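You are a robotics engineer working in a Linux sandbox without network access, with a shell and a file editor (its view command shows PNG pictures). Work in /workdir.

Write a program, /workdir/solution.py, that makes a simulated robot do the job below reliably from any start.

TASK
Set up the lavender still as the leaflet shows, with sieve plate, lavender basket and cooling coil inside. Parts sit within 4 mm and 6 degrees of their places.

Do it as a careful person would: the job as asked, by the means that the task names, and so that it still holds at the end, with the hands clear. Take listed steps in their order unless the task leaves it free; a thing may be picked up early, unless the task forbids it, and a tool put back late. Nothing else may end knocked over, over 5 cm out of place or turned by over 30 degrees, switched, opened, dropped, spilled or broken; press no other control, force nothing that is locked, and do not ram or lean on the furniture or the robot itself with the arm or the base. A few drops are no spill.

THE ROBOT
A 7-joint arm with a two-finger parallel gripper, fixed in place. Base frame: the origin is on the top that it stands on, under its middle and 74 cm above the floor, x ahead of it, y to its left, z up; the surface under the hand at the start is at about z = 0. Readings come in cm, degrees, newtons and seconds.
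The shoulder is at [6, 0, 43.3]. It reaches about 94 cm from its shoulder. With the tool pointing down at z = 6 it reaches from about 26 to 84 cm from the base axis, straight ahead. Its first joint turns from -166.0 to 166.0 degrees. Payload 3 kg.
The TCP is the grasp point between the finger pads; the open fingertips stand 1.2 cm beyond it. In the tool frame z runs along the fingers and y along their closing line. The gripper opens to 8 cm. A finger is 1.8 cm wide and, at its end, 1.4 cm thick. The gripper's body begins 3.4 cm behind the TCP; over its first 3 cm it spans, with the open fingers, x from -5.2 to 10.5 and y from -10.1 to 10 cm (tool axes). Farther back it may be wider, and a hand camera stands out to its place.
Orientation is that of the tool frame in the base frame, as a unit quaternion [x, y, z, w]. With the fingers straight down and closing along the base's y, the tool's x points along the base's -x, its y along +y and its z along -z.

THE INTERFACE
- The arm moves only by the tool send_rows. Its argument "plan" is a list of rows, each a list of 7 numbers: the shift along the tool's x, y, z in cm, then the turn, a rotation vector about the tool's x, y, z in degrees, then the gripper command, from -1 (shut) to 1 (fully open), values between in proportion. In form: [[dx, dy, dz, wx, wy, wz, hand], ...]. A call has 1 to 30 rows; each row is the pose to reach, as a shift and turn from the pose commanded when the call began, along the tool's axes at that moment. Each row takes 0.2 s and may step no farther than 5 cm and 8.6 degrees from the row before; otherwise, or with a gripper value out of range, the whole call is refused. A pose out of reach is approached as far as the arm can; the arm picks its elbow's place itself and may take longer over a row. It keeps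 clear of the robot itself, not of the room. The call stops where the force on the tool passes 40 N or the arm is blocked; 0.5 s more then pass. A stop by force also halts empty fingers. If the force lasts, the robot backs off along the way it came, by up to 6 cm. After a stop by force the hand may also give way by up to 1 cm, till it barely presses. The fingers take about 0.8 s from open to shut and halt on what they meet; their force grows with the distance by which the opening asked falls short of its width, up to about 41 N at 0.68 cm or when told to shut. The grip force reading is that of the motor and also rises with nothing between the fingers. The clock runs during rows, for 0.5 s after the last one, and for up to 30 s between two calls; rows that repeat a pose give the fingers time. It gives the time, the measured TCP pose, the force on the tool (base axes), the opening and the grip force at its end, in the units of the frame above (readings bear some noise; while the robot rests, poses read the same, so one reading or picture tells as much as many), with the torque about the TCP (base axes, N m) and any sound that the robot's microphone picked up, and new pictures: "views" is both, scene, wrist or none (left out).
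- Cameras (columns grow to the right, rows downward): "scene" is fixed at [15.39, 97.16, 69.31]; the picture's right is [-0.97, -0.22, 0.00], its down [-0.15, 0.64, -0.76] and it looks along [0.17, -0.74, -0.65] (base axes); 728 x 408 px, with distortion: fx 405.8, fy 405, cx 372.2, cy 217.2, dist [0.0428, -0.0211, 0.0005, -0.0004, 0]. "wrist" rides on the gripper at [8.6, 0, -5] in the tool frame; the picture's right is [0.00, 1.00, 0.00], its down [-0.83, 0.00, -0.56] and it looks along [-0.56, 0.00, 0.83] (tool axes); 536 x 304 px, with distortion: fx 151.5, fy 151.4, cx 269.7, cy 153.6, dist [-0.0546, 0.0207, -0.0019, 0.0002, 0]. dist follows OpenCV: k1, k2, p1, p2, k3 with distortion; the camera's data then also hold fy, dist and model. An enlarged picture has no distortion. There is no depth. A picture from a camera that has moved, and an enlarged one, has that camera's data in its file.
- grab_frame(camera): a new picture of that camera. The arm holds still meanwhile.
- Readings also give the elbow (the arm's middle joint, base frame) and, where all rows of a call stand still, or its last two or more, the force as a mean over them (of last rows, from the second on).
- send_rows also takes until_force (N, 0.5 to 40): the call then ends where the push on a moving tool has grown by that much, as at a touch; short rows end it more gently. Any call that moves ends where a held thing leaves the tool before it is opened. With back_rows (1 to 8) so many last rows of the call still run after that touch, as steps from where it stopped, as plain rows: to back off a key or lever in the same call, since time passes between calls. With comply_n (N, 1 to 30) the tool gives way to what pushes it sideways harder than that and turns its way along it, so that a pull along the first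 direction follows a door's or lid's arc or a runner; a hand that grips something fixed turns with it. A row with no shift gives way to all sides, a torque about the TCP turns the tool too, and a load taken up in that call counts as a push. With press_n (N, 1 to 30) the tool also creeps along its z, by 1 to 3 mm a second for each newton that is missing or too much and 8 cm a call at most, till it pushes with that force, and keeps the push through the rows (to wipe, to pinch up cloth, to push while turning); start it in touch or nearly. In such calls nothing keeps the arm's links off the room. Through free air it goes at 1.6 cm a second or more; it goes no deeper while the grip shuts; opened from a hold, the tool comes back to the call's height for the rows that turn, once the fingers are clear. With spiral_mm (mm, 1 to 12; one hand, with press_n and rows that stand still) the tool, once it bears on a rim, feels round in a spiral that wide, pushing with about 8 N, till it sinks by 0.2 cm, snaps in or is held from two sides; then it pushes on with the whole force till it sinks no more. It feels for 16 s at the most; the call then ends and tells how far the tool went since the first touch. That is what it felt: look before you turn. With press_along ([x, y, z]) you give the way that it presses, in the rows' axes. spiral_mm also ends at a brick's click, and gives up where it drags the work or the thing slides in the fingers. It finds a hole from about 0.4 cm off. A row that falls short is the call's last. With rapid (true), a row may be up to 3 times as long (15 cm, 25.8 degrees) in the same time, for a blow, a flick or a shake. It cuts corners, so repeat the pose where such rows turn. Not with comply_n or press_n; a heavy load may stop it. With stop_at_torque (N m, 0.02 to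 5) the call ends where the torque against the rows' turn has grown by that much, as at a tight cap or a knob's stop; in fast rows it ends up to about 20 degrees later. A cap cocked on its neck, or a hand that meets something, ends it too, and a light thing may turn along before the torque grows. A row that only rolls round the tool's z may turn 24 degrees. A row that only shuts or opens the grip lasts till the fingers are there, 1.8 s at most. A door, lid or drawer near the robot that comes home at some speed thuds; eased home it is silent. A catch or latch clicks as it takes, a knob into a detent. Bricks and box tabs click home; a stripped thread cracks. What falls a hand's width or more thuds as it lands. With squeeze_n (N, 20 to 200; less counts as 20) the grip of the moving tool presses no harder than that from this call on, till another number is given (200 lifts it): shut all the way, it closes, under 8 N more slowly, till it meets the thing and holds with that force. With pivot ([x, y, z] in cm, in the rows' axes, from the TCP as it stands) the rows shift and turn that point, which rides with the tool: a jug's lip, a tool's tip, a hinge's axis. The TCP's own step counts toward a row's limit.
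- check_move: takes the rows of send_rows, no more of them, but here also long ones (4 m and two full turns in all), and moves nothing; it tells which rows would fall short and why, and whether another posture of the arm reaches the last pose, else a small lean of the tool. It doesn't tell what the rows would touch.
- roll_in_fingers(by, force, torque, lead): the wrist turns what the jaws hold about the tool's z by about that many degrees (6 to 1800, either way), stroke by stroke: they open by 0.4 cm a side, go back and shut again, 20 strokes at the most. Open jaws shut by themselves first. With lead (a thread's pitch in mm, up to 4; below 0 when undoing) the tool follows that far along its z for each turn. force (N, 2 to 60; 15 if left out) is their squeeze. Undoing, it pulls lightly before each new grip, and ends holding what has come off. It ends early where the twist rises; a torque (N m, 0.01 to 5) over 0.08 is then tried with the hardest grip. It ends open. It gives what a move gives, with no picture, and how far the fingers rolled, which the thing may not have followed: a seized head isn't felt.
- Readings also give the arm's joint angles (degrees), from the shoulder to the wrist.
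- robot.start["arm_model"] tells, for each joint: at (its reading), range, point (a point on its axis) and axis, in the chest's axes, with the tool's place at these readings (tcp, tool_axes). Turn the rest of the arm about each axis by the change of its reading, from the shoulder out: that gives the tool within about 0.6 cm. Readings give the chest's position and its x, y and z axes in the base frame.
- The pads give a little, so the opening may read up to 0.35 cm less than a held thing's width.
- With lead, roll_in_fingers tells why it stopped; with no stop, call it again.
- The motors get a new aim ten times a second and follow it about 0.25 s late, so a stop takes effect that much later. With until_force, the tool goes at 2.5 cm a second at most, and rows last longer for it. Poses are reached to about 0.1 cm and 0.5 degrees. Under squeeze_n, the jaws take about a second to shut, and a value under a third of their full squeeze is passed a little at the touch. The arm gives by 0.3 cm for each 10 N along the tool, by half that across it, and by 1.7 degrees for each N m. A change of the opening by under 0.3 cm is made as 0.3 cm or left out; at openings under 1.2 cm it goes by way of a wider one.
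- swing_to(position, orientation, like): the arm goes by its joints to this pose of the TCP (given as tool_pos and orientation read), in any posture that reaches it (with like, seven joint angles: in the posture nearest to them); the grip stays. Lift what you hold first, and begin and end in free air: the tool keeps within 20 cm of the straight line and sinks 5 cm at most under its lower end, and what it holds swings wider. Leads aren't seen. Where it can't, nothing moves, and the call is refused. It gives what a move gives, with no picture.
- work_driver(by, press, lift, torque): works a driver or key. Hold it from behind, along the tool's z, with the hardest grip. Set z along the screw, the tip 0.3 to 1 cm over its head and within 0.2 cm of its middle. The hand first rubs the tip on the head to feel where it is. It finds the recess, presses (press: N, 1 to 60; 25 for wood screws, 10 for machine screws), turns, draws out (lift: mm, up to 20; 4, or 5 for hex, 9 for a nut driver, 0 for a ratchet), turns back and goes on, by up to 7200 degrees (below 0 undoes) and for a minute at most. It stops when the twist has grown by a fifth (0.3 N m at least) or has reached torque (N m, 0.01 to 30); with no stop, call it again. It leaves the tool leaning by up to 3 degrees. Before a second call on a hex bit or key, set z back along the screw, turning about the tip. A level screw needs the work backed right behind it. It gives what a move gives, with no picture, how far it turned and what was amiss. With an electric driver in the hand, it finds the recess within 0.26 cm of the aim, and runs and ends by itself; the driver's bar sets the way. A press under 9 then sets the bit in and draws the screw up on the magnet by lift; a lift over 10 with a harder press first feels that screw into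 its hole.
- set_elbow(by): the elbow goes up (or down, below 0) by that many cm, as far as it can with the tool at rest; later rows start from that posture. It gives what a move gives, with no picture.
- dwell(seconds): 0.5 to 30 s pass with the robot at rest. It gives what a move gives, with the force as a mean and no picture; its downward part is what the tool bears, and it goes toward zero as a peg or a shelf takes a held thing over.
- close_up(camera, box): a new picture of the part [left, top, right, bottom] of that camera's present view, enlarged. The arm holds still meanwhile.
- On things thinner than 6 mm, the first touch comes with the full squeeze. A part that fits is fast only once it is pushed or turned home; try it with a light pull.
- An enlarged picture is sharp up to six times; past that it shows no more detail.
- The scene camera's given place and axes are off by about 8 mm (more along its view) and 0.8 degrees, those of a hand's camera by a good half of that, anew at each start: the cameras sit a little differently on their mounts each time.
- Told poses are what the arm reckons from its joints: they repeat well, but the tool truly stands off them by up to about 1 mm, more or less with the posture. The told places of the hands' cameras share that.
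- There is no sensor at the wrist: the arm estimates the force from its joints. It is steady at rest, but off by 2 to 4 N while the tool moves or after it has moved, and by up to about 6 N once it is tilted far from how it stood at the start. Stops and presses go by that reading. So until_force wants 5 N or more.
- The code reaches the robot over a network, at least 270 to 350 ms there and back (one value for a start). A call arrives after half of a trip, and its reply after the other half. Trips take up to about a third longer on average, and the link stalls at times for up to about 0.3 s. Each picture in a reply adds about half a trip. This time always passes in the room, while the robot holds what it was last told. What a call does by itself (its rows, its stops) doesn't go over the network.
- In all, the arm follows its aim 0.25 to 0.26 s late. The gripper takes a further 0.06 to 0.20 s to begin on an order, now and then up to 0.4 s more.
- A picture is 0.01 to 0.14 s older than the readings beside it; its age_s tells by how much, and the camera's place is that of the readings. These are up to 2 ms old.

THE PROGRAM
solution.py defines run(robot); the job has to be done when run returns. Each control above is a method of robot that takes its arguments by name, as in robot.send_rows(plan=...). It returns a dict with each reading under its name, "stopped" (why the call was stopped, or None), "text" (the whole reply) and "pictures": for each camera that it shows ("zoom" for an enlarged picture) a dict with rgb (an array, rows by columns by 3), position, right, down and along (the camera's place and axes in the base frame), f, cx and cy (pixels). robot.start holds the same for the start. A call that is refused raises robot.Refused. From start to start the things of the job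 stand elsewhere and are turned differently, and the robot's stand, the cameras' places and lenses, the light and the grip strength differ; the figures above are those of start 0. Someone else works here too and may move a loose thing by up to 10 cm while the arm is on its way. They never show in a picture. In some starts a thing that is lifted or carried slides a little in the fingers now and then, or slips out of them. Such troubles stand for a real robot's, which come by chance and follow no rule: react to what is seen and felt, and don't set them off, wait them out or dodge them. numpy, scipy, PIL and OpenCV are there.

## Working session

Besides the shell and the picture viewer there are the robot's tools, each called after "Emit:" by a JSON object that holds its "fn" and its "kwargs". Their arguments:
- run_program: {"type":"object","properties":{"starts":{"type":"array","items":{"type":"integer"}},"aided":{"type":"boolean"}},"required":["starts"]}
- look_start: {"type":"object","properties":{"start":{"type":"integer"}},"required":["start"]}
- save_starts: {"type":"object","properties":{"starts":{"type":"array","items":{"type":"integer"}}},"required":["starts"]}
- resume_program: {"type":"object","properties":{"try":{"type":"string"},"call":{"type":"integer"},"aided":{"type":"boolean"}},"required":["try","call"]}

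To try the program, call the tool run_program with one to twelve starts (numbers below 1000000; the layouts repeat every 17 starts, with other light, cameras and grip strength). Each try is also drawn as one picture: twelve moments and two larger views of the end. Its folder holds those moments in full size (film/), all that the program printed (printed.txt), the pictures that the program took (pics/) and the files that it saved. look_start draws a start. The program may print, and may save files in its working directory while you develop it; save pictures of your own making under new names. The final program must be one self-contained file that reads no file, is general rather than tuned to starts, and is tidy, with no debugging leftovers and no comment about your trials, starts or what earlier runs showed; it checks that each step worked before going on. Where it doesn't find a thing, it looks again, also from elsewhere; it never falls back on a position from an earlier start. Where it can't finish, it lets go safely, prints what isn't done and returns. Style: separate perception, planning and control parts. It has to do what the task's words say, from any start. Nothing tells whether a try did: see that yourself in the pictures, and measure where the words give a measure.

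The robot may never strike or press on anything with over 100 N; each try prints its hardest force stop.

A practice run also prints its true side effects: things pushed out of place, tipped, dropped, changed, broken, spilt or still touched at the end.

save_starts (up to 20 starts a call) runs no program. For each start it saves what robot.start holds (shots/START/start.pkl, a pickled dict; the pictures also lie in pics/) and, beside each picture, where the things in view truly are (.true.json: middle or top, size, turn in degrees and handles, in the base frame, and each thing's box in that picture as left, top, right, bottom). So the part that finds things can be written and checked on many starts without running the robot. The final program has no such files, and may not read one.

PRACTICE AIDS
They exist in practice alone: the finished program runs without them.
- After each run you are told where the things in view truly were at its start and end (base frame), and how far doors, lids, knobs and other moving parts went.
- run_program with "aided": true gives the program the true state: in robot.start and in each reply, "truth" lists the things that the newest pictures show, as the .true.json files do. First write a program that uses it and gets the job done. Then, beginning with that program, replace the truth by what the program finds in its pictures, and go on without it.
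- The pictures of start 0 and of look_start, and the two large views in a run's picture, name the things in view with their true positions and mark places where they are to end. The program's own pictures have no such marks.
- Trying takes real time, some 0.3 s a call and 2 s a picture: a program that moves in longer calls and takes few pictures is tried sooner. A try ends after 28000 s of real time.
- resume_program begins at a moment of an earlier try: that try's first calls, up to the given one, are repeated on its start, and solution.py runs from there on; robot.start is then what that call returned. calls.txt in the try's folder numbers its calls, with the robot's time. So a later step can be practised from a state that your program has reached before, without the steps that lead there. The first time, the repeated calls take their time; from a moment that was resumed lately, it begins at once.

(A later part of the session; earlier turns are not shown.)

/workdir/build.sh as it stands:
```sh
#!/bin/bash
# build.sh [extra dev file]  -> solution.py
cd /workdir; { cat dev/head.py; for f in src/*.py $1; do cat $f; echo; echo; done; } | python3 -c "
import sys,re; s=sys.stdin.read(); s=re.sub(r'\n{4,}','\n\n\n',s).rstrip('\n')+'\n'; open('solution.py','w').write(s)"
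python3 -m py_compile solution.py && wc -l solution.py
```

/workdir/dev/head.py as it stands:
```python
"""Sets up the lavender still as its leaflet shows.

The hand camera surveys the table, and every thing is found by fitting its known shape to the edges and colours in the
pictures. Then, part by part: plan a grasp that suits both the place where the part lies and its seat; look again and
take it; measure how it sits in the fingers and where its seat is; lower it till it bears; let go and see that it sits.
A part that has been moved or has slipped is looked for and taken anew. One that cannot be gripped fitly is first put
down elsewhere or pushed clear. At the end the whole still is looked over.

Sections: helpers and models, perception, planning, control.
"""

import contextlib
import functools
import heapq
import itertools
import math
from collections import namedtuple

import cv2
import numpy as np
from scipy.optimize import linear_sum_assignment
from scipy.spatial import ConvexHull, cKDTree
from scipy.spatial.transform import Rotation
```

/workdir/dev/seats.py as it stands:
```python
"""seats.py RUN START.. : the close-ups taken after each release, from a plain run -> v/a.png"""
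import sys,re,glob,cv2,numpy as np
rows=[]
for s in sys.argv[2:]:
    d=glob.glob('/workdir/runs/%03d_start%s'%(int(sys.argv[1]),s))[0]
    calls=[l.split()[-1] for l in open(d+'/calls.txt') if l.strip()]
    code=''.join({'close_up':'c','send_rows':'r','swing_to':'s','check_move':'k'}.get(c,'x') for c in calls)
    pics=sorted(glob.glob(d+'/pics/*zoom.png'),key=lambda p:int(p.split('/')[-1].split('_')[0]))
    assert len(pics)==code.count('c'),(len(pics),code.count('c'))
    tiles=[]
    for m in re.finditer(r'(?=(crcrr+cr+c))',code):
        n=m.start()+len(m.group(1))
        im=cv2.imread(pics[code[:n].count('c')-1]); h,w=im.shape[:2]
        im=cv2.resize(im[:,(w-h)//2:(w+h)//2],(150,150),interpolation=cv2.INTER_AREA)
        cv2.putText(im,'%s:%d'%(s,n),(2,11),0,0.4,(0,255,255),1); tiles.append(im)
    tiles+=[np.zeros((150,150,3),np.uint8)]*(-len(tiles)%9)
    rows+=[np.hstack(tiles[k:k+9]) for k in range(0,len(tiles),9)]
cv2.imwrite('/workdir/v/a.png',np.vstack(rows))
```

```bash
cd /workdir && ./build.sh && awk 'length>120' solution.py | wc -l && cp solution.py dev/final_b.py
sed -i "s/crcrr+cr+c/crcrr+c[rk]+c/" dev/seats.py
```

```text
2618 solution.py
0
```

Emit:
{"fn": "run_program", "kwargs": {"starts": [209,212,213,214,215,216], "aided": false}}

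```text
start 209: the program ran to its end; ended at 849 s after 538 calls; force stops 0; side effects: none; picture: runs/040_start209/film.png
truly, at the start (base frame, cm): still stand middle [33.6, -8.6, 6.7], turned -131.0 degrees; spirit burner middle [74.6, 13.6, 2.3], turned -84.0 degrees; large ring middle [51.4, -19.2, 0.5], turned 138.0 degrees; boiler middle [56.5, 7.5, 3.9], turned -114.0 degrees; sieve plate middle [36.0, 15.4, 1.2], turned -39.0 degrees; short column middle [66.5, 22.5, 3.8], turned -58.0 degrees; lavender basket middle [40.2, 32.0, 3.6], turned -28.0 degrees; onion dome middle [59.8, 34.2, 3.5], turned 25.0 degrees; funnel middle [39.7, -26.5, 1.8], turned 101.0 degrees; small ring middle [13.1, -22.6, 0.5], turned -127.0 degrees; tall cooler middle [-3.0, -42.7, 5.0], turned 131.0 degrees; cooling coil middle [21.2, -28.3, 7.0], turned -135.0 degrees; swan neck middle [21.2, -38.2, 5.7], turned -135.0 degrees; thermometer middle [26.6, -39.9, 1.4], turned -107.0 degrees; oil phial middle [49.9, -41.4, 4.0], turned -115.0 degrees; oil phial middle [56.6, -38.9, 4.0], turned -149.0 degrees
truly, at the end (base frame, cm): still stand middle [33.6, -8.6, 6.7], turned -131.0 degrees; spirit burner middle [38.3, -3.3, 4.5], turned -125.0 degrees; large ring middle [38.8, -3.8, 8.5], turned -131.0 degrees; boiler middle [38.4, -3.3, 12.0], turned 124.0 degrees; short column middle [38.4, -3.4, 18.6], turned -80.0 degrees; onion dome middle [38.3, -3.4, 24.8], turned -16.0 degrees; blue flask middle [27.7, -15.4, 4.8], turned -101.0 degrees; funnel middle [27.7, -15.4, 7.8], turned -148.0 degrees; small ring middle [27.8, -14.7, 12.5], turned -11.0 degrees; tall cooler middle [27.6, -15.4, 17.1], turned 180.0 degrees; cooling coil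 middle [27.6, -15.4, 17.5], turned -102.0 degrees; swan neck middle [33.0, -9.4, 28.2], turned -132.0 degrees; thermometer middle [38.3, -3.4, 33.1], turned -132.0 degrees
cooling coil: it is not clearly seen in its seat
The still is set up.

start 212: the program ran to its end; ended at 1414 s after 585 calls; force stops 1, the hardest at 40 N; side effects: none; picture: runs/040_start212/film.png
truly, at the start (base frame, cm): still stand middle [27.0, -11.0, 6.7], turned -137.0 degrees; spirit burner middle [17.3, 5.6, 2.3], turned 60.0 degrees; large ring middle [35.0, 31.9, 0.5], turned 53.0 degrees; boiler middle [59.1, -0.7, 3.9], turned -139.0 degrees; sieve plate middle [64.6, 25.1, 1.2], turned -175.0 degrees; short column middle [71.2, 18.5, 3.8], turned -105.0 degrees; lavender basket middle [25.8, 24.5, 3.6], turned -108.0 degrees; onion dome middle [51.6, 14.5, 3.5], turned 27.0 degrees; funnel middle [35.7, -38.2, 1.8], turned 84.0 degrees; small ring middle [42.9, -21.8, 0.5], turned -69.0 degrees; tall cooler middle [-0.4, -40.1, 5.0], turned 13.0 degrees; cooling coil middle [6.1, -27.5, 2.3], turned -44.0 degrees; swan neck middle [17.4, -46.4, 5.7], turned -123.0 degrees; thermometer middle [-13.9, -47.6, 1.4], turned 20.0 degrees; leaflet middle [75.3, -10.0, 13.3], turned -134.0 degrees
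truly, at the end (base frame, cm): still stand middle [27.0, -11.1, 6.7], turned -137.0 degrees; spirit burner middle [32.2, -6.4, 4.5], turned 9.0 degrees; large ring middle [32.4, -5.7, 8.5], turned -17.0 degrees; boiler middle [32.3, -6.3, 12.0], turned 53.0 degrees; short column middle [32.3, -6.3, 18.6], turned -142.0 degrees; onion dome middle [32.3, -6.3, 24.8], turned -8.0 degrees; blue flask middle [20.4, -17.2, 4.8], turned 142.0 degrees; funnel middle [57.9, -25.4, 1.4], turned -90.0 degrees; small ring middle [42.9, -21.8, 0.5], turned -69.0 degrees; tall cooler middle [-0.4, -40.1, 5.0], turned 13.0 degrees; cooling coil middle [6.1, -27.5, 2.3], turned -44.0 degrees; swan neck middle [17.4, -46.4, 5.7], turned -123.0 degrees; thermometer middle [-13.9, -47.6, 1.4], turned 20.0 degrees; leaflet middle [75.3, -10.0, 13.3], turned -134.0 degrees; oil phial middle [52.7, -41.4, 4.0], turned -129.0 degrees; oil phial middle [49.5, -46.0, 4.0], turned -149.0 degrees
spirit burner: the hand's way is blocked
spirit burner: the hand's way is blocked
spirit burner: the hand's way is blocked
funnel: it has left the fingers
funnel: there is no way to get at it
funnel: there is no way to get at it
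funnel: there is no way to get at it
funnel: there is no way to get at it
funnel: there is no way to get at it
funnel: there is no way to get at it
funnel: there is no way to get at it
funnel: there is no way to get at it
funnel: there is no way to get at it
funnel: there is no way to get at it
funnel: there is no way to get at it
funnel: there is no way to get at it
funnel: there is no way to get at it
funnel: there is no way to get at it
funnel: there is no way to get at it
funnel: there is no way to get at it
funnel: there is no way to get at it
funnel: there is no way to get at it
Stopped: the funnel could not be seated.
Not in place: funnel, small ring, tall cooler, cooling coil, swan neck, thermometer.

start 213: the program ran to its end; ended at 992 s after 568 calls; force stops 0; side effects: none; picture: runs/040_start213/film.png
truly, at the start (base frame, cm): still stand middle [27.1, -12.3, 6.7], turned -137.0 degrees; spirit burner middle [19.0, 13.2, 2.3], turned 165.0 degrees; large ring middle [46.2, 4.8, 0.5], turned -135.0 degrees; boiler middle [56.1, -3.5, 3.9], turned -135.0 degrees; sieve plate middle [25.5, 24.8, 1.2], turned -143.0 degrees; short column middle [54.1, 32.2, 3.8], turned -87.0 degrees; lavender basket middle [37.3, 11.4, 3.6], turned 141.0 degrees; onion dome middle [68.8, 6.0, 3.5], turned 127.0 degrees; blue flask middle [-6.2, -48.1, 2.6], turned 40.0 degrees; funnel middle [22.2, -46.9, 1.8], turned 119.0 degrees; small ring middle [1.1, -26.3, 0.5], turned -135.0 degrees; cooling coil middle [35.9, -32.6, 2.3], turned -112.0 degrees; swan neck middle [14.2, -45.3, 5.7], turned -135.0 degrees; thermometer middle [-3.2, -53.3, 1.4], turned 139.0 degrees; parts board middle [11.7, -42.8, 2.9], turned -135.0 degrees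; lavender plant middle [27.0, -63.0, 15.9], turned -135.0 degrees
truly, at the end (base frame, cm): still stand middle [27.1, -12.3, 6.7], turned -137.0 degrees; large ring middle [32.4, -6.9, 8.5], turned -17.0 degrees; boiler middle [32.3, -7.5, 12.0], turned 148.0 degrees; short column middle [32.2, -7.5, 18.6], turned -124.0 degrees; onion dome middle [32.2, -7.5, 24.8], turned 100.0 degrees; blue flask middle [20.5, -18.5, 4.8], turned 169.0 degrees; small ring middle [21.0, -19.0, 12.5], turned -137.0 degrees; tall cooler middle [20.5, -18.5, 17.1], turned -95.0 degrees; cooling coil middle [20.5, -18.5, 17.5], turned 178.0 degrees; swan neck middle [26.3, -13.0, 28.2], turned -137.0 degrees; thermometer middle [32.1, -7.5, 33.1], turned -137.0 degrees
spirit burner: it has slid in the fingers
large ring: it has left the fingers
small ring: it has left the fingers
cooling coil: it is not clearly seen in its seat
The still is set up.

start 214: the program ran to its end; ended at 929 s after 551 calls; force stops 1, the hardest at 44 N; side effects: none; picture: runs/040_start214/film.png
truly, at the start (base frame, cm): still stand middle [35.0, 7.9, 6.7], turned -174.0 degrees; spirit burner middle [42.2, 58.5, 2.3], turned -177.0 degrees; large ring middle [27.7, 37.3, 0.5], turned -93.0 degrees; boiler middle [43.2, 35.6, 3.9], turned -72.0 degrees; sieve plate middle [11.1, 29.9, 1.2], turned 82.0 degrees; short column middle [39.7, 49.0, 3.8], turned 30.0 degrees; lavender basket middle [24.0, 52.4, 3.6], turned 125.0 degrees; onion dome middle [30.6, 24.6, 3.5], turned -117.0 degrees; blue flask middle [20.1, -12.5, 2.6], turned -66.0 degrees; funnel middle [33.0, -39.4, 1.8], turned -149.0 degrees; small ring middle [30.0, -17.0, 0.5], turned -95.0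 degrees; tall cooler middle [15.3, -28.4, 5.0], turned -75.0 degrees; cooling coil middle [42.8, -13.4, 7.0], turned -97.0 degrees; swan neck middle [48.9, -21.2, 5.7], turned -97.0 degrees; thermometer middle [31.4, -30.4, 1.4], turned 70.0 degrees; lavender plant middle [63.7, -25.5, 15.9], turned -90.0 degrees
truly, at the end (base frame, cm): still stand middle [35.0, 7.9, 6.7], turned -174.0 degrees; spirit burner middle [42.0, 8.7, 4.5], turned 169.0 degrees; large ring middle [42.0, 8.0, 8.5], turned -174.0 degrees; boiler middle [41.8, 8.7, 12.0], turned -96.0 degrees; short column middle [41.8, 8.7, 18.6], turned -11.0 degrees; onion dome middle [41.8, 8.7, 24.8], turned -148.0 degrees; blue flask middle [26.1, 7.0, 4.8], turned 149.0 degrees; funnel middle [26.1, 7.0, 7.8], turned -162.0 degrees; small ring middle [26.6, 7.4, 12.5], turned -54.0 degrees; tall cooler middle [25.9, 7.0, 17.1], turned 58.0 degrees; cooling coil middle [25.9, 7.0, 17.5], turned 26.0 degrees; swan neck middle [33.9, 7.8, 28.2], turned -174.0 degrees; thermometer middle [41.8, 8.7, 33.1], turned -173.0 degrees
thermometer: it is not clearly seen in its seat
The still is set up.

start 215: the program ran to its end; ended at 856 s after 492 calls; force stops 0; side effects: none; picture: runs/040_start215/film.png
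truly, at the start (base frame, cm): still stand middle [28.4, 8.1, 6.7], turned -92.0 degrees; spirit burner middle [4.7, 27.6, 2.3], turned 138.0 degrees; large ring middle [28.2, 36.2, 0.5], turned -80.0 degrees; boiler middle [38.8, 54.9, 3.9], turned -134.0 degrees; sieve plate middle [11.6, 40.2, 1.2], turned -142.0 degrees; short column middle [25.6, 56.0, 3.8], turned -75.0 degrees; lavender basket middle [12.0, 58.2, 3.6], turned -35.0 degrees; onion dome middle [44.7, 25.9, 3.5], turned 87.0 degrees; funnel middle [42.0, -5.3, 1.8], turned 109.0 degrees; small ring middle [24.3, -18.0, 0.5], turned -91.0 degrees; tall cooler middle [10.6, -28.7, 5.0], turned 121.0 degrees; cooling coil middle [53.2, -1.3, 2.3], turned -166.0 degrees; swan neck middle [45.7, -26.8, 5.7], turned -108.0 degrees; thermometer middle [12.5, -39.1, 1.4], turned -48.0 degrees; leaflet middle [60.8, 43.4, 13.3], turned -88.0 degrees
truly, at the end (base frame, cm): still stand middle [28.5, 8.1, 6.7], turned -92.0 degrees; spirit burner middle [28.7, 15.1, 4.5], turned 49.0 degrees; large ring middle [29.4, 15.1, 8.5], turned -92.0 degrees; boiler middle [28.7, 15.2, 12.0], turned 44.0 degrees; short column middle [28.7, 15.2, 18.6], turned -107.0 degrees; onion dome middle [28.8, 15.2, 24.8], turned 83.0 degrees; blue flask middle [28.2, -0.8, 4.8], turned 93.0 degrees; funnel middle [28.1, -0.8, 7.8], turned -123.0 degrees; small ring middle [28.9, -0.8, 12.5], turned -92.0 degrees; tall cooler middle [28.1, -0.8, 17.1], turned 178.0 degrees; cooling coil middle [28.1, -0.8, 17.5], turned -92.0 degrees; swan neck middle [28.5, 7.2, 28.2], turned -92.0 degrees; thermometer middle [28.8, 15.2, 33.1], turned -93.0 degrees
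spirit burner: it is not under the hand
The still is set up.

start 216: the program ran to its end; ended at 430 s after 276 calls; force stops 0; side effects: none; picture: runs/040_start216/film.png
truly, at the start (base frame, cm): still stand middle [27.6, 25.4, 6.7], turned -91.0 degrees; spirit burner middle [12.7, 40.3, 2.3], turned 157.0 degrees; large ring middle [19.0, 53.2, 0.5], turned -106.0 degrees; boiler middle [40.9, 53.2, 3.9], turned -46.0 degrees; sieve plate middle [43.4, 41.1, 1.2], turned 173.0 degrees; short column middle [41.3, 65.6, 3.8], turned 93.0 degrees; lavender basket middle [14.0, 68.8, 3.6], turned -129.0 degrees; onion dome middle [30.6, 69.8, 3.5], turned 155.0 degrees; blue flask middle [24.4, -23.1, 2.6], turned 45.0 degrees; funnel middle [43.8, 18.7, 1.8], turned 5.0 degrees; small ring middle [23.9, 0.2, 0.5], turned -73.0 degrees; tall cooler middle [40.0, -23.9, 5.0], turned 49.0 degrees; cooling coil middle [49.4, -0.3, 2.3], turned 4.0 degrees; swan neck middle [42.0, -7.0, 5.7], turned -90.0 degrees; thermometer middle [54.8, 22.3, 1.4], turned 128.0 degrees
truly, at the end (base frame, cm): still stand middle [28.8, 30.3, 6.7], turned -91.0 degrees; spirit burner middle [6.6, 37.4, 2.3], turned 74.0 degrees; large ring middle [19.0, 53.2, 0.5], turned -106.0 degrees; boiler middle [40.9, 53.2, 3.9], turned -46.0 degrees; sieve plate middle [43.4, 41.1, 1.2], turned 173.0 degrees; short column middle [41.3, 65.6, 3.8], turned 93.0 degrees; lavender basket middle [14.0, 68.8, 3.6], turned -129.0 degrees; onion dome middle [30.6, 69.8, 3.5], turned 155.0 degrees; funnel middle [43.8, 18.7, 1.8], turned 5.0 degrees; small ring middle [23.9, 0.2, 0.5], turned -73.0 degrees; tall cooler middle [40.0, -23.9, 5.0], turned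 49.0 degrees; cooling coil middle [49.4, -0.3, 2.3], turned 4.0 degrees; swan neck middle [42.0, -7.0, 5.7], turned -90.0 degrees; thermometer middle [54.8, 22.3, 1.4], turned 128.0 degrees
spirit burner: the hand's way is blocked
spirit burner: the hand's way is blocked
spirit burner: the hand's way is blocked
spirit burner: the hand's way is blocked
spirit burner: the hand's way is blocked
spirit burner: the hand's way is blocked
spirit burner: the hand's way is blocked
spirit burner: the hand's way is blocked
spirit burner: the hand's way is blocked
spirit burner: the hand's way is blocked
spirit burner: the hand's way is blocked
Stopped: the spirit burner could not be seated.
Not in place: spirit burner, large ring, boiler, sieve plate, short column, lavender basket, onion dome, blue flask, funnel, small ring, tall cooler, cooling coil, swan neck, thermometer.
```

```bash
cd /workdir && ls && ls runs | tail -20 && wc -l src/*.py
```

```text
__pycache__
build.sh
dev
mont.py
pics
runs
shots
solution.py
src
start0
tab.py
v
036_start168
037_start200
037_start201
037_start202
037_start203
037_start204
037_start205
038_start206
038_start207
038_start208
038_start209
038_start210
038_start211
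039_start209
040_start209
040_start212
040_start213
040_start214
040_start215
040_start216
   101 src/a_math.py
   107 src/b_kin.py
   210 src/c_shapes.py
   245 src/d_things.py
   225 src/e_fit.py
   388 src/f_find.py
   247 src/g_scene.py
   463 src/h_plan.py
   152 src/i_arm.py
   114 src/j_scout.py
   328 src/k_job.py
  2580 total
```

```bash
cd /workdir && cat src/k_job.py
```

```text
# ======================================================================
# Control: the job
# ======================================================================

class Assembler:
    """Takes the parts one by one to their seats."""

    SQUEEZE = 45.0
    MOST_STEPS = 20

    def __init__(self, robot):
        self.scout = Scout(robot)
        self.arm, self.eyes, self.scene = self.scout.arm, self.scout.eyes, self.scout.scene
        self.grasp = self.intended = None  # how the part sits in the fingers, and how it was meant to
        self.aim = None  # the tool pose that the hand is making for
        self.origin = None  # the visit at which the held part was taken, and the tool's pose then
        self.parked = []
        self.way_out = []  # tool poses that lead back to free air

    def assemble(self):
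        self.scout.survey()
        for _ in range(2 * len(PARTS)):
            if not self.scene.unseated():
                self.scout.inspect()
            if not self.scene.unseated():
                return
            part = self.scene.unseated()[0]
            try:
                self.install(part)
            except Trouble:
                self.let_go(part)
                raise

    def install(self, part):
        """Seat a part; after a mishap, find it and try anew, unless an earlier part needs seeing to first."""
        lost, fallen, missed = part.pose is None, False, []
        self.scout.failed.clear()
        for _ in range(self.MOST_STEPS):
            try:
                self.back_out()
                if lost and not self.scout.find(part):
                    break
                if fallen:
                    self.scout.inspect()
                lost = fallen = False
                if part not in self.scene.unseated()[:1]:
                    return
                self.step(part)
            except Trouble as trouble:
                print(f"{part.name}: {trouble}")
                lost = lost or isinstance(trouble, Lost)
                if isinstance(trouble, Slipped):
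                    self.note_fall(part)
                    fallen = True
                elif self.aim is not None:
                    if isinstance(trouble, Blocked) or any(close(self.aim, aim, 1, 12) for aim in missed):
                        self.scout.failed.append(self.aim)
                    missed.append(self.aim)
                self.aim = None
        raise Trouble(f"the {part.name} " + ("is not to be seen" if part.pose is None else "could not be seated"))

    def step(self, part):
        """Do what comes next for a part: set it down, take it, or make room for the hand."""
        if self.grasp is not None:
            self.place(part)
        elif plan := self.approach(part):
            self.pick(part, plan)
        else:
            self.nudge(part)

    def note_fall(self, part):
        """Expect a part that has left the fingers right below them."""
        part.pose, self.grasp = self.arm.tool @ inverse(self.grasp.tool), None
        seat = part.kind.spun(self.scene.seat_of(part), part.pose)
        drop = corners_of(part)[:, 2].min() - ground_under(part.middle, self.scene.things())
        part.pose = seat if math.dist(part.pose[:2, 3], seat[:2, 3]) < 2.5 else moved(part.pose, -UP * drop)

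    def back_out(self):
        while self.way_out:
            if not close(self.arm.tool, self.way_out[0], 0.15, 1.0):
                self.arm.slide(self.way_out[0], touch=20.0)
            self.way_out.pop(0)

    def creep(self, target):
        """Slide to a tool pose, and stop at a touch."""
        if not close(self.arm.tool, target, 0.06, 0.5):
            reachable = close(self.arm.tool, target, 1.0, 3.0) or self.arm.can_slide(target)
            if not (reachable and self.arm.slide(target, touch=9.0)):
                raise Blocked("the hand's way is blocked")

    # ---- picking ----

    def plan(self, part):
        """A plan that takes the part to its seat, or else to a place where it can be gripped better; or None."""
        planner, kind, depth = self.scout.planner(part), part.kind, self.scene.depth_of(part)
        goals = [Goal(self.scene.seat_of(part), kind.depth)]
        direct = planner.transfer(kind, part.pose, depth, goals)
        if direct is None and self.parked.count(part) > 1 and self.scout.failed:
            self.scout.failed.clear()
            return self.plan(part)
        if direct and (part in self.parked or not planner.regrasp_pays(kind, direct, goals)):
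            return direct
        return planner.transfer(kind, part.pose, depth, self.parking(planner, part)) or direct

    def parking(self, planner, part):
        holes = [hole for hole in self.scene.holes_for(part.kind) if gap(hole, part.pose)[0] > 2]
        return planner.parking(part.kind, holes, part.pose, self.parked.count(part))

    def approach(self, part):
        """Bring the hand over the part, planning anew as long as things there are found to have moved."""
        for _ in range(4):
            plan, near = self.plan(part), self.scene.loose_near(part, 25.0)
            if plan is None:
                return None
            before = {thing: thing.pose for thing in [part, *near]}
            self.aim = plan.pick.pose @ plan.grasp.tool
            self.arm.open(min(self.arm.asked, plan.pick.opening))
            self.scout.travel(plan.pick.joints)
            self.arm.open(plan.pick.opening)
            wide = self.eyes.tile()
            self.scene.refresh([wide], near)
            if self.scene.refit([self.eyes.on(corners_of(part), 2.0)], part) < PLAUSIBLE:
                if not self.scene.follow([wide], part):
                    raise Lost("it is not where it was")
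            elif all(thing.kind.alike(thing.pose, pose, 0.7, 6) for thing, pose in before.items()):
                return plan
        raise Trouble("things keep moving")

    def nudge(self, part):
        """Make sure that a part which cannot be taken lies as it seems to; if so, push it to a roomier place."""
        arm, seemed = self.arm, part.pose
        if not self.scout.verify(part, seemed):
            raise Lost("it is not where it was")
        if part.seated or not part.kind.alike(seemed, part.pose, 0.7, 6):
            return
        push = self.scout.planner(part).nudge(part.kind, part.pose)
        if push is None:
            self.scout.failed.clear()
            raise Trouble("there is no way to get at it")
        self.aim, seen = push.tool, part.pose
        self.scout.travel(push.joints)
        self.scene.refresh([self.eyes.tile()], [part, *self.scene.loose_near(part, 25.0)])
        if not part.kind.alike(seen, part.pose, 0.7, 6):
            raise Trouble("it has moved")
        arm.open(0.0)
        self.way_out = [moved(push.tool, push.above)]
        self.creep(push.tool)
        arm.slide(moved(push.tool, push.way), 2.0, 9.0)
        part.pose = between(part.pose, push.outcome, gap(arm.tool, push.tool)[0] / np.linalg.norm(push.way))
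        self.way_out = [moved(arm.tool, offset - unit(push.way)) for offset in (0, push.above)]
        raise Lost("it had to be pushed to where the hand has room")

    def pick(self, part, plan):
        grasp, visit, route = plan.grasp, plan.pick, plan.pick.route

        def spot(offset):
            return moved(part.kind.spun(part.pose, visit.pose) @ grasp.tool, offset)

        self.way_out = [spot(route.empty)]
        self.creep(spot(route.mouth))
        seen, views = part.pose, [self.eyes.on(corners_of(part))]
        if self.scene.search(views, part).share_in_view(part.kind, seen) > 0.5:
            if self.scene.refit(views, part) < FAINT or not part.kind.alike(seen, part.pose, 0.7, 6):
                raise Trouble("it is not under the hand")
        self.way_out = [spot(route.mouth), spot(route.empty)]
        self.creep(spot(route.mouth))
        self.creep(spot(0))
        self.intended = grasp
        self.draw_out(grasp, visit, spot(0))

    def draw_out(self, grasp, visit, tool):
        """Grip the part between the fingers, and take it from this tool pose to free air."""
        if not self.arm.grip(grasp.width, self.SQUEEZE):
            self.arm.open(visit.opening)
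            raise Lost("the fingers did not get hold of it")
        self.grasp, self.origin = grasp, (visit, tool)
        self.way_out = [moved(tool, visit.route.mouth), moved(tool, visit.route.loaded)]
        self.back_out()

    # ---- placing ----

    def observe(self, part, supports=(), expected=0.4):
        """Measure how the part sits in the fingers, and where the things are that it is to stand on.

        Tells whether the first of those things is seen."""
        scene, tool = self.scene, self.arm.tool
        part.pose = tool @ inverse(self.grasp.tool)
        mouths = [corners[corners[:, 2] > corners[:, 2].max() - 3] for corners in map(corners_of, supports)
                  if np.ptp(corners[:, :2], axis=0).max() < 20]
        if supports:
            mouths.append(apply(scene.seat_of(part), part.kind.body.corners))
        views = [self.eyes.on(np.concatenate([corners_of(part), *mouths]))]
        find = scene.search(views, part).in_hand(part.kind, part.pose, expected)
        if find.score < min(expected, PLAUSIBLE):
            find = unless_beaten(find, scene.hunt([self.eyes.tile()], part).swung(part.kind, part.pose), 1.4)
        part.pose = find.pose
        self.grasp = self.grasp._replace(tool=inverse(part.pose) @ tool)
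        return all([scene.touch_up(views, thing) for thing in supports][:1])

    def place(self, part):
        """Set the held part in its seat; where the grasp is not fit for that, put it down to take it anew."""
        regripped = abs(self.arm.opening - self.grasp.width) > 0.45
        if regripped:
            self.grasp = self.grasp._replace(width=self.arm.opening + 0.1)
        self.observe(part, expected=1.0 if regripped else 0.4)
        goals = [Goal(self.scene.seat_of(part), part.kind.depth)]
        visit = self.scout.planner(part).placing(part.kind, goals, self.grasp_for_planning())
        if visit is None:
            self.park(part)
            if lean_of(part.pose) > 8:
                raise Lost("it had to be put down tilted, and may have settled otherwise")
            return
        self.insert(part, visit, self.scene.supports(part))
        self.leave(part, visit)
        if not self.scene.sits([self.eyes.on(corners_of(part), 2.0)], part):
            raise Lost("it is not clearly seen in its seat")

    def park(self, part):
        planner = self.scout.planner(part)
        visit = planner.placing(part.kind, self.parking(planner, part), self.grasp_for_planning())
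        if visit is None:
            self.put_back(part)
            raise Lost("there was no place to put it but where it came from")
        self.insert(part, visit, [])
        self.leave(part, visit)
        self.parked.append(part)

    def put_back(self, part):
        """Set the part down where it was taken; that grip is not to be tried again."""
        arm, (visit, tool) = self.arm, self.origin
        if not close(arm.tool, moved(tool, visit.route.loaded), 3, 10):
            self.scout.travel(visit.joints, part, load_of(part.kind, self.grasp))
        for offset in (visit.route.loaded, visit.route.mouth, -UP):
            if not arm.slide(moved(tool, offset), touch=8.0):
                break
        part.pose = arm.tool @ inverse(self.grasp.tool)
        self.scout.failed.append(tool)
        self.leave(part, visit)

    def grasp_for_planning(self):
        """The grasp as it was meant, unless it has come out otherwise by more than the plans allow for."""
        same = self.grasp.width == self.intended.width and close(self.grasp.tool, self.intended.tool, 0.35, 4)
        return self.intended if same else self.grasp

    def insert(self, part, visit, supports):
        """Carry the part to its goal, line it up at the mouth and lower it."""
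        arm, scene, route = self.arm, self.scene, visit.route

        def spot(offset):
            goal = scene.seat_of(part) if supports else visit.pose
            return moved(part.kind.spun(goal, visit.pose) @ self.grasp.tool, offset)

        self.aim = visit.pose @ self.grasp_for_planning().tool
        self.scout.travel(visit.joints, part, load_of(part.kind, self.grasp))
        planned = spot(0)
        if not self.observe(part, supports):
            scene.refresh([self.eyes.tile()], [scene.stand])
        if not close(planned, spot(0), 0.8, 6):
            raise Trouble("it has moved in the fingers, or its seat has")
        self.way_out = [spot(route.loaded)]
        self.creep(spot(route.loaded))
        self.creep(spot(route.mouth))
        self.way_out = [spot(route.mouth), spot(route.loaded)]
        for height in [visit.depth + 0.7] + [1.2] * (visit.depth > 3):
            for _ in range(3):
                self.creep(spot(UP * height))
                self.observe(part, supports, 0.0)
                if close(arm.tool, spot(UP * height), 0.12, 1.5):
                    break
        self.lower(part, spot, visit.depth)

    def lower(self, part, spot, depth):
        """Lower the part till it bears on something; if that is the rim of its seat, feel for the way in."""

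        def shortfall():
            self.observe(part, expected=0.0)
            return self.arm.tool[2, 3] - spot(0)[2, 3]

        if self.arm.slide(spot(-UP * (1.2 if depth else 2.5)), 0.8, 8.0):
            raise Blocked("nothing is felt under it")
        short, leeway = shortfall(), min(depth / 2, 0.7) or 0.7
        if short > leeway and depth:
            self.arm.feel_in(14.0)
            short = shortfall()
        if short > leeway or depth and short < -0.6:
            raise Trouble(f"it stopped {abs(short):.1f} cm from its place")

    def leave(self, part, visit):
        """Let go and draw back. A part that comes along with the fingers is taken down and gripped anew."""
        arm, route, grasp, down = self.arm, visit.route, self.grasp, self.arm.tool
        self.grasp, self.way_out = None, [moved(down, route.mouth), moved(down, route.empty)]
        arm.release(visit.opening, grasp.width)
        arm.slide(self.way_out[0], touch=20.0)
        along = arm.tool @ inverse(grasp.tool)
        search = self.scene.search([self.eyes.on(apply(along, part.kind.body.corners), 3.0)], part)
        stayed, came = (search.fitted(part.kind, pose, SLID, arm.tool).score for pose in (part.pose, along))
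        if came > max(PLAUSIBLE, 2 * stayed):
            arm.slide(down, touch=8.0)
            self.draw_out(grasp, visit, down)
            raise Trouble("it came along with the fingers")
        self.back_out()

    # ---- ending ----

    def let_go(self, part):
        """Put down what is held, and take the hand away."""
        with contextlib.suppress(Trouble):
            self.back_out()
            if self.grasp is not None:
                self.scout.failed.clear()
                self.park(part)
        with contextlib.suppress(Trouble):
            if self.arm.held_width is not None:
                self.way_out.insert(0, self.arm.tool)
                self.arm.slide(moved(self.arm.tool, -UP * self.arm.tool[2, 3]), touch=8.0)
                self.arm.open(min(self.arm.opening + 1.2, FULL_OPENING))
            self.back_out()
            self.arm.slide(moved(self.arm.tool, UP * 6.0))


def run(robot):
    assembler = Assembler(robot)
    try:
        assembler.assemble()
    except (Trouble, robot.Refused) as trouble:
        print(f"Stopped: {trouble}.")
    undone = [part.name for part in assembler.scene.unseated()]
    print(f"Not in place: {', '.join(undone)}." if undone else "The still is set up.")
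```

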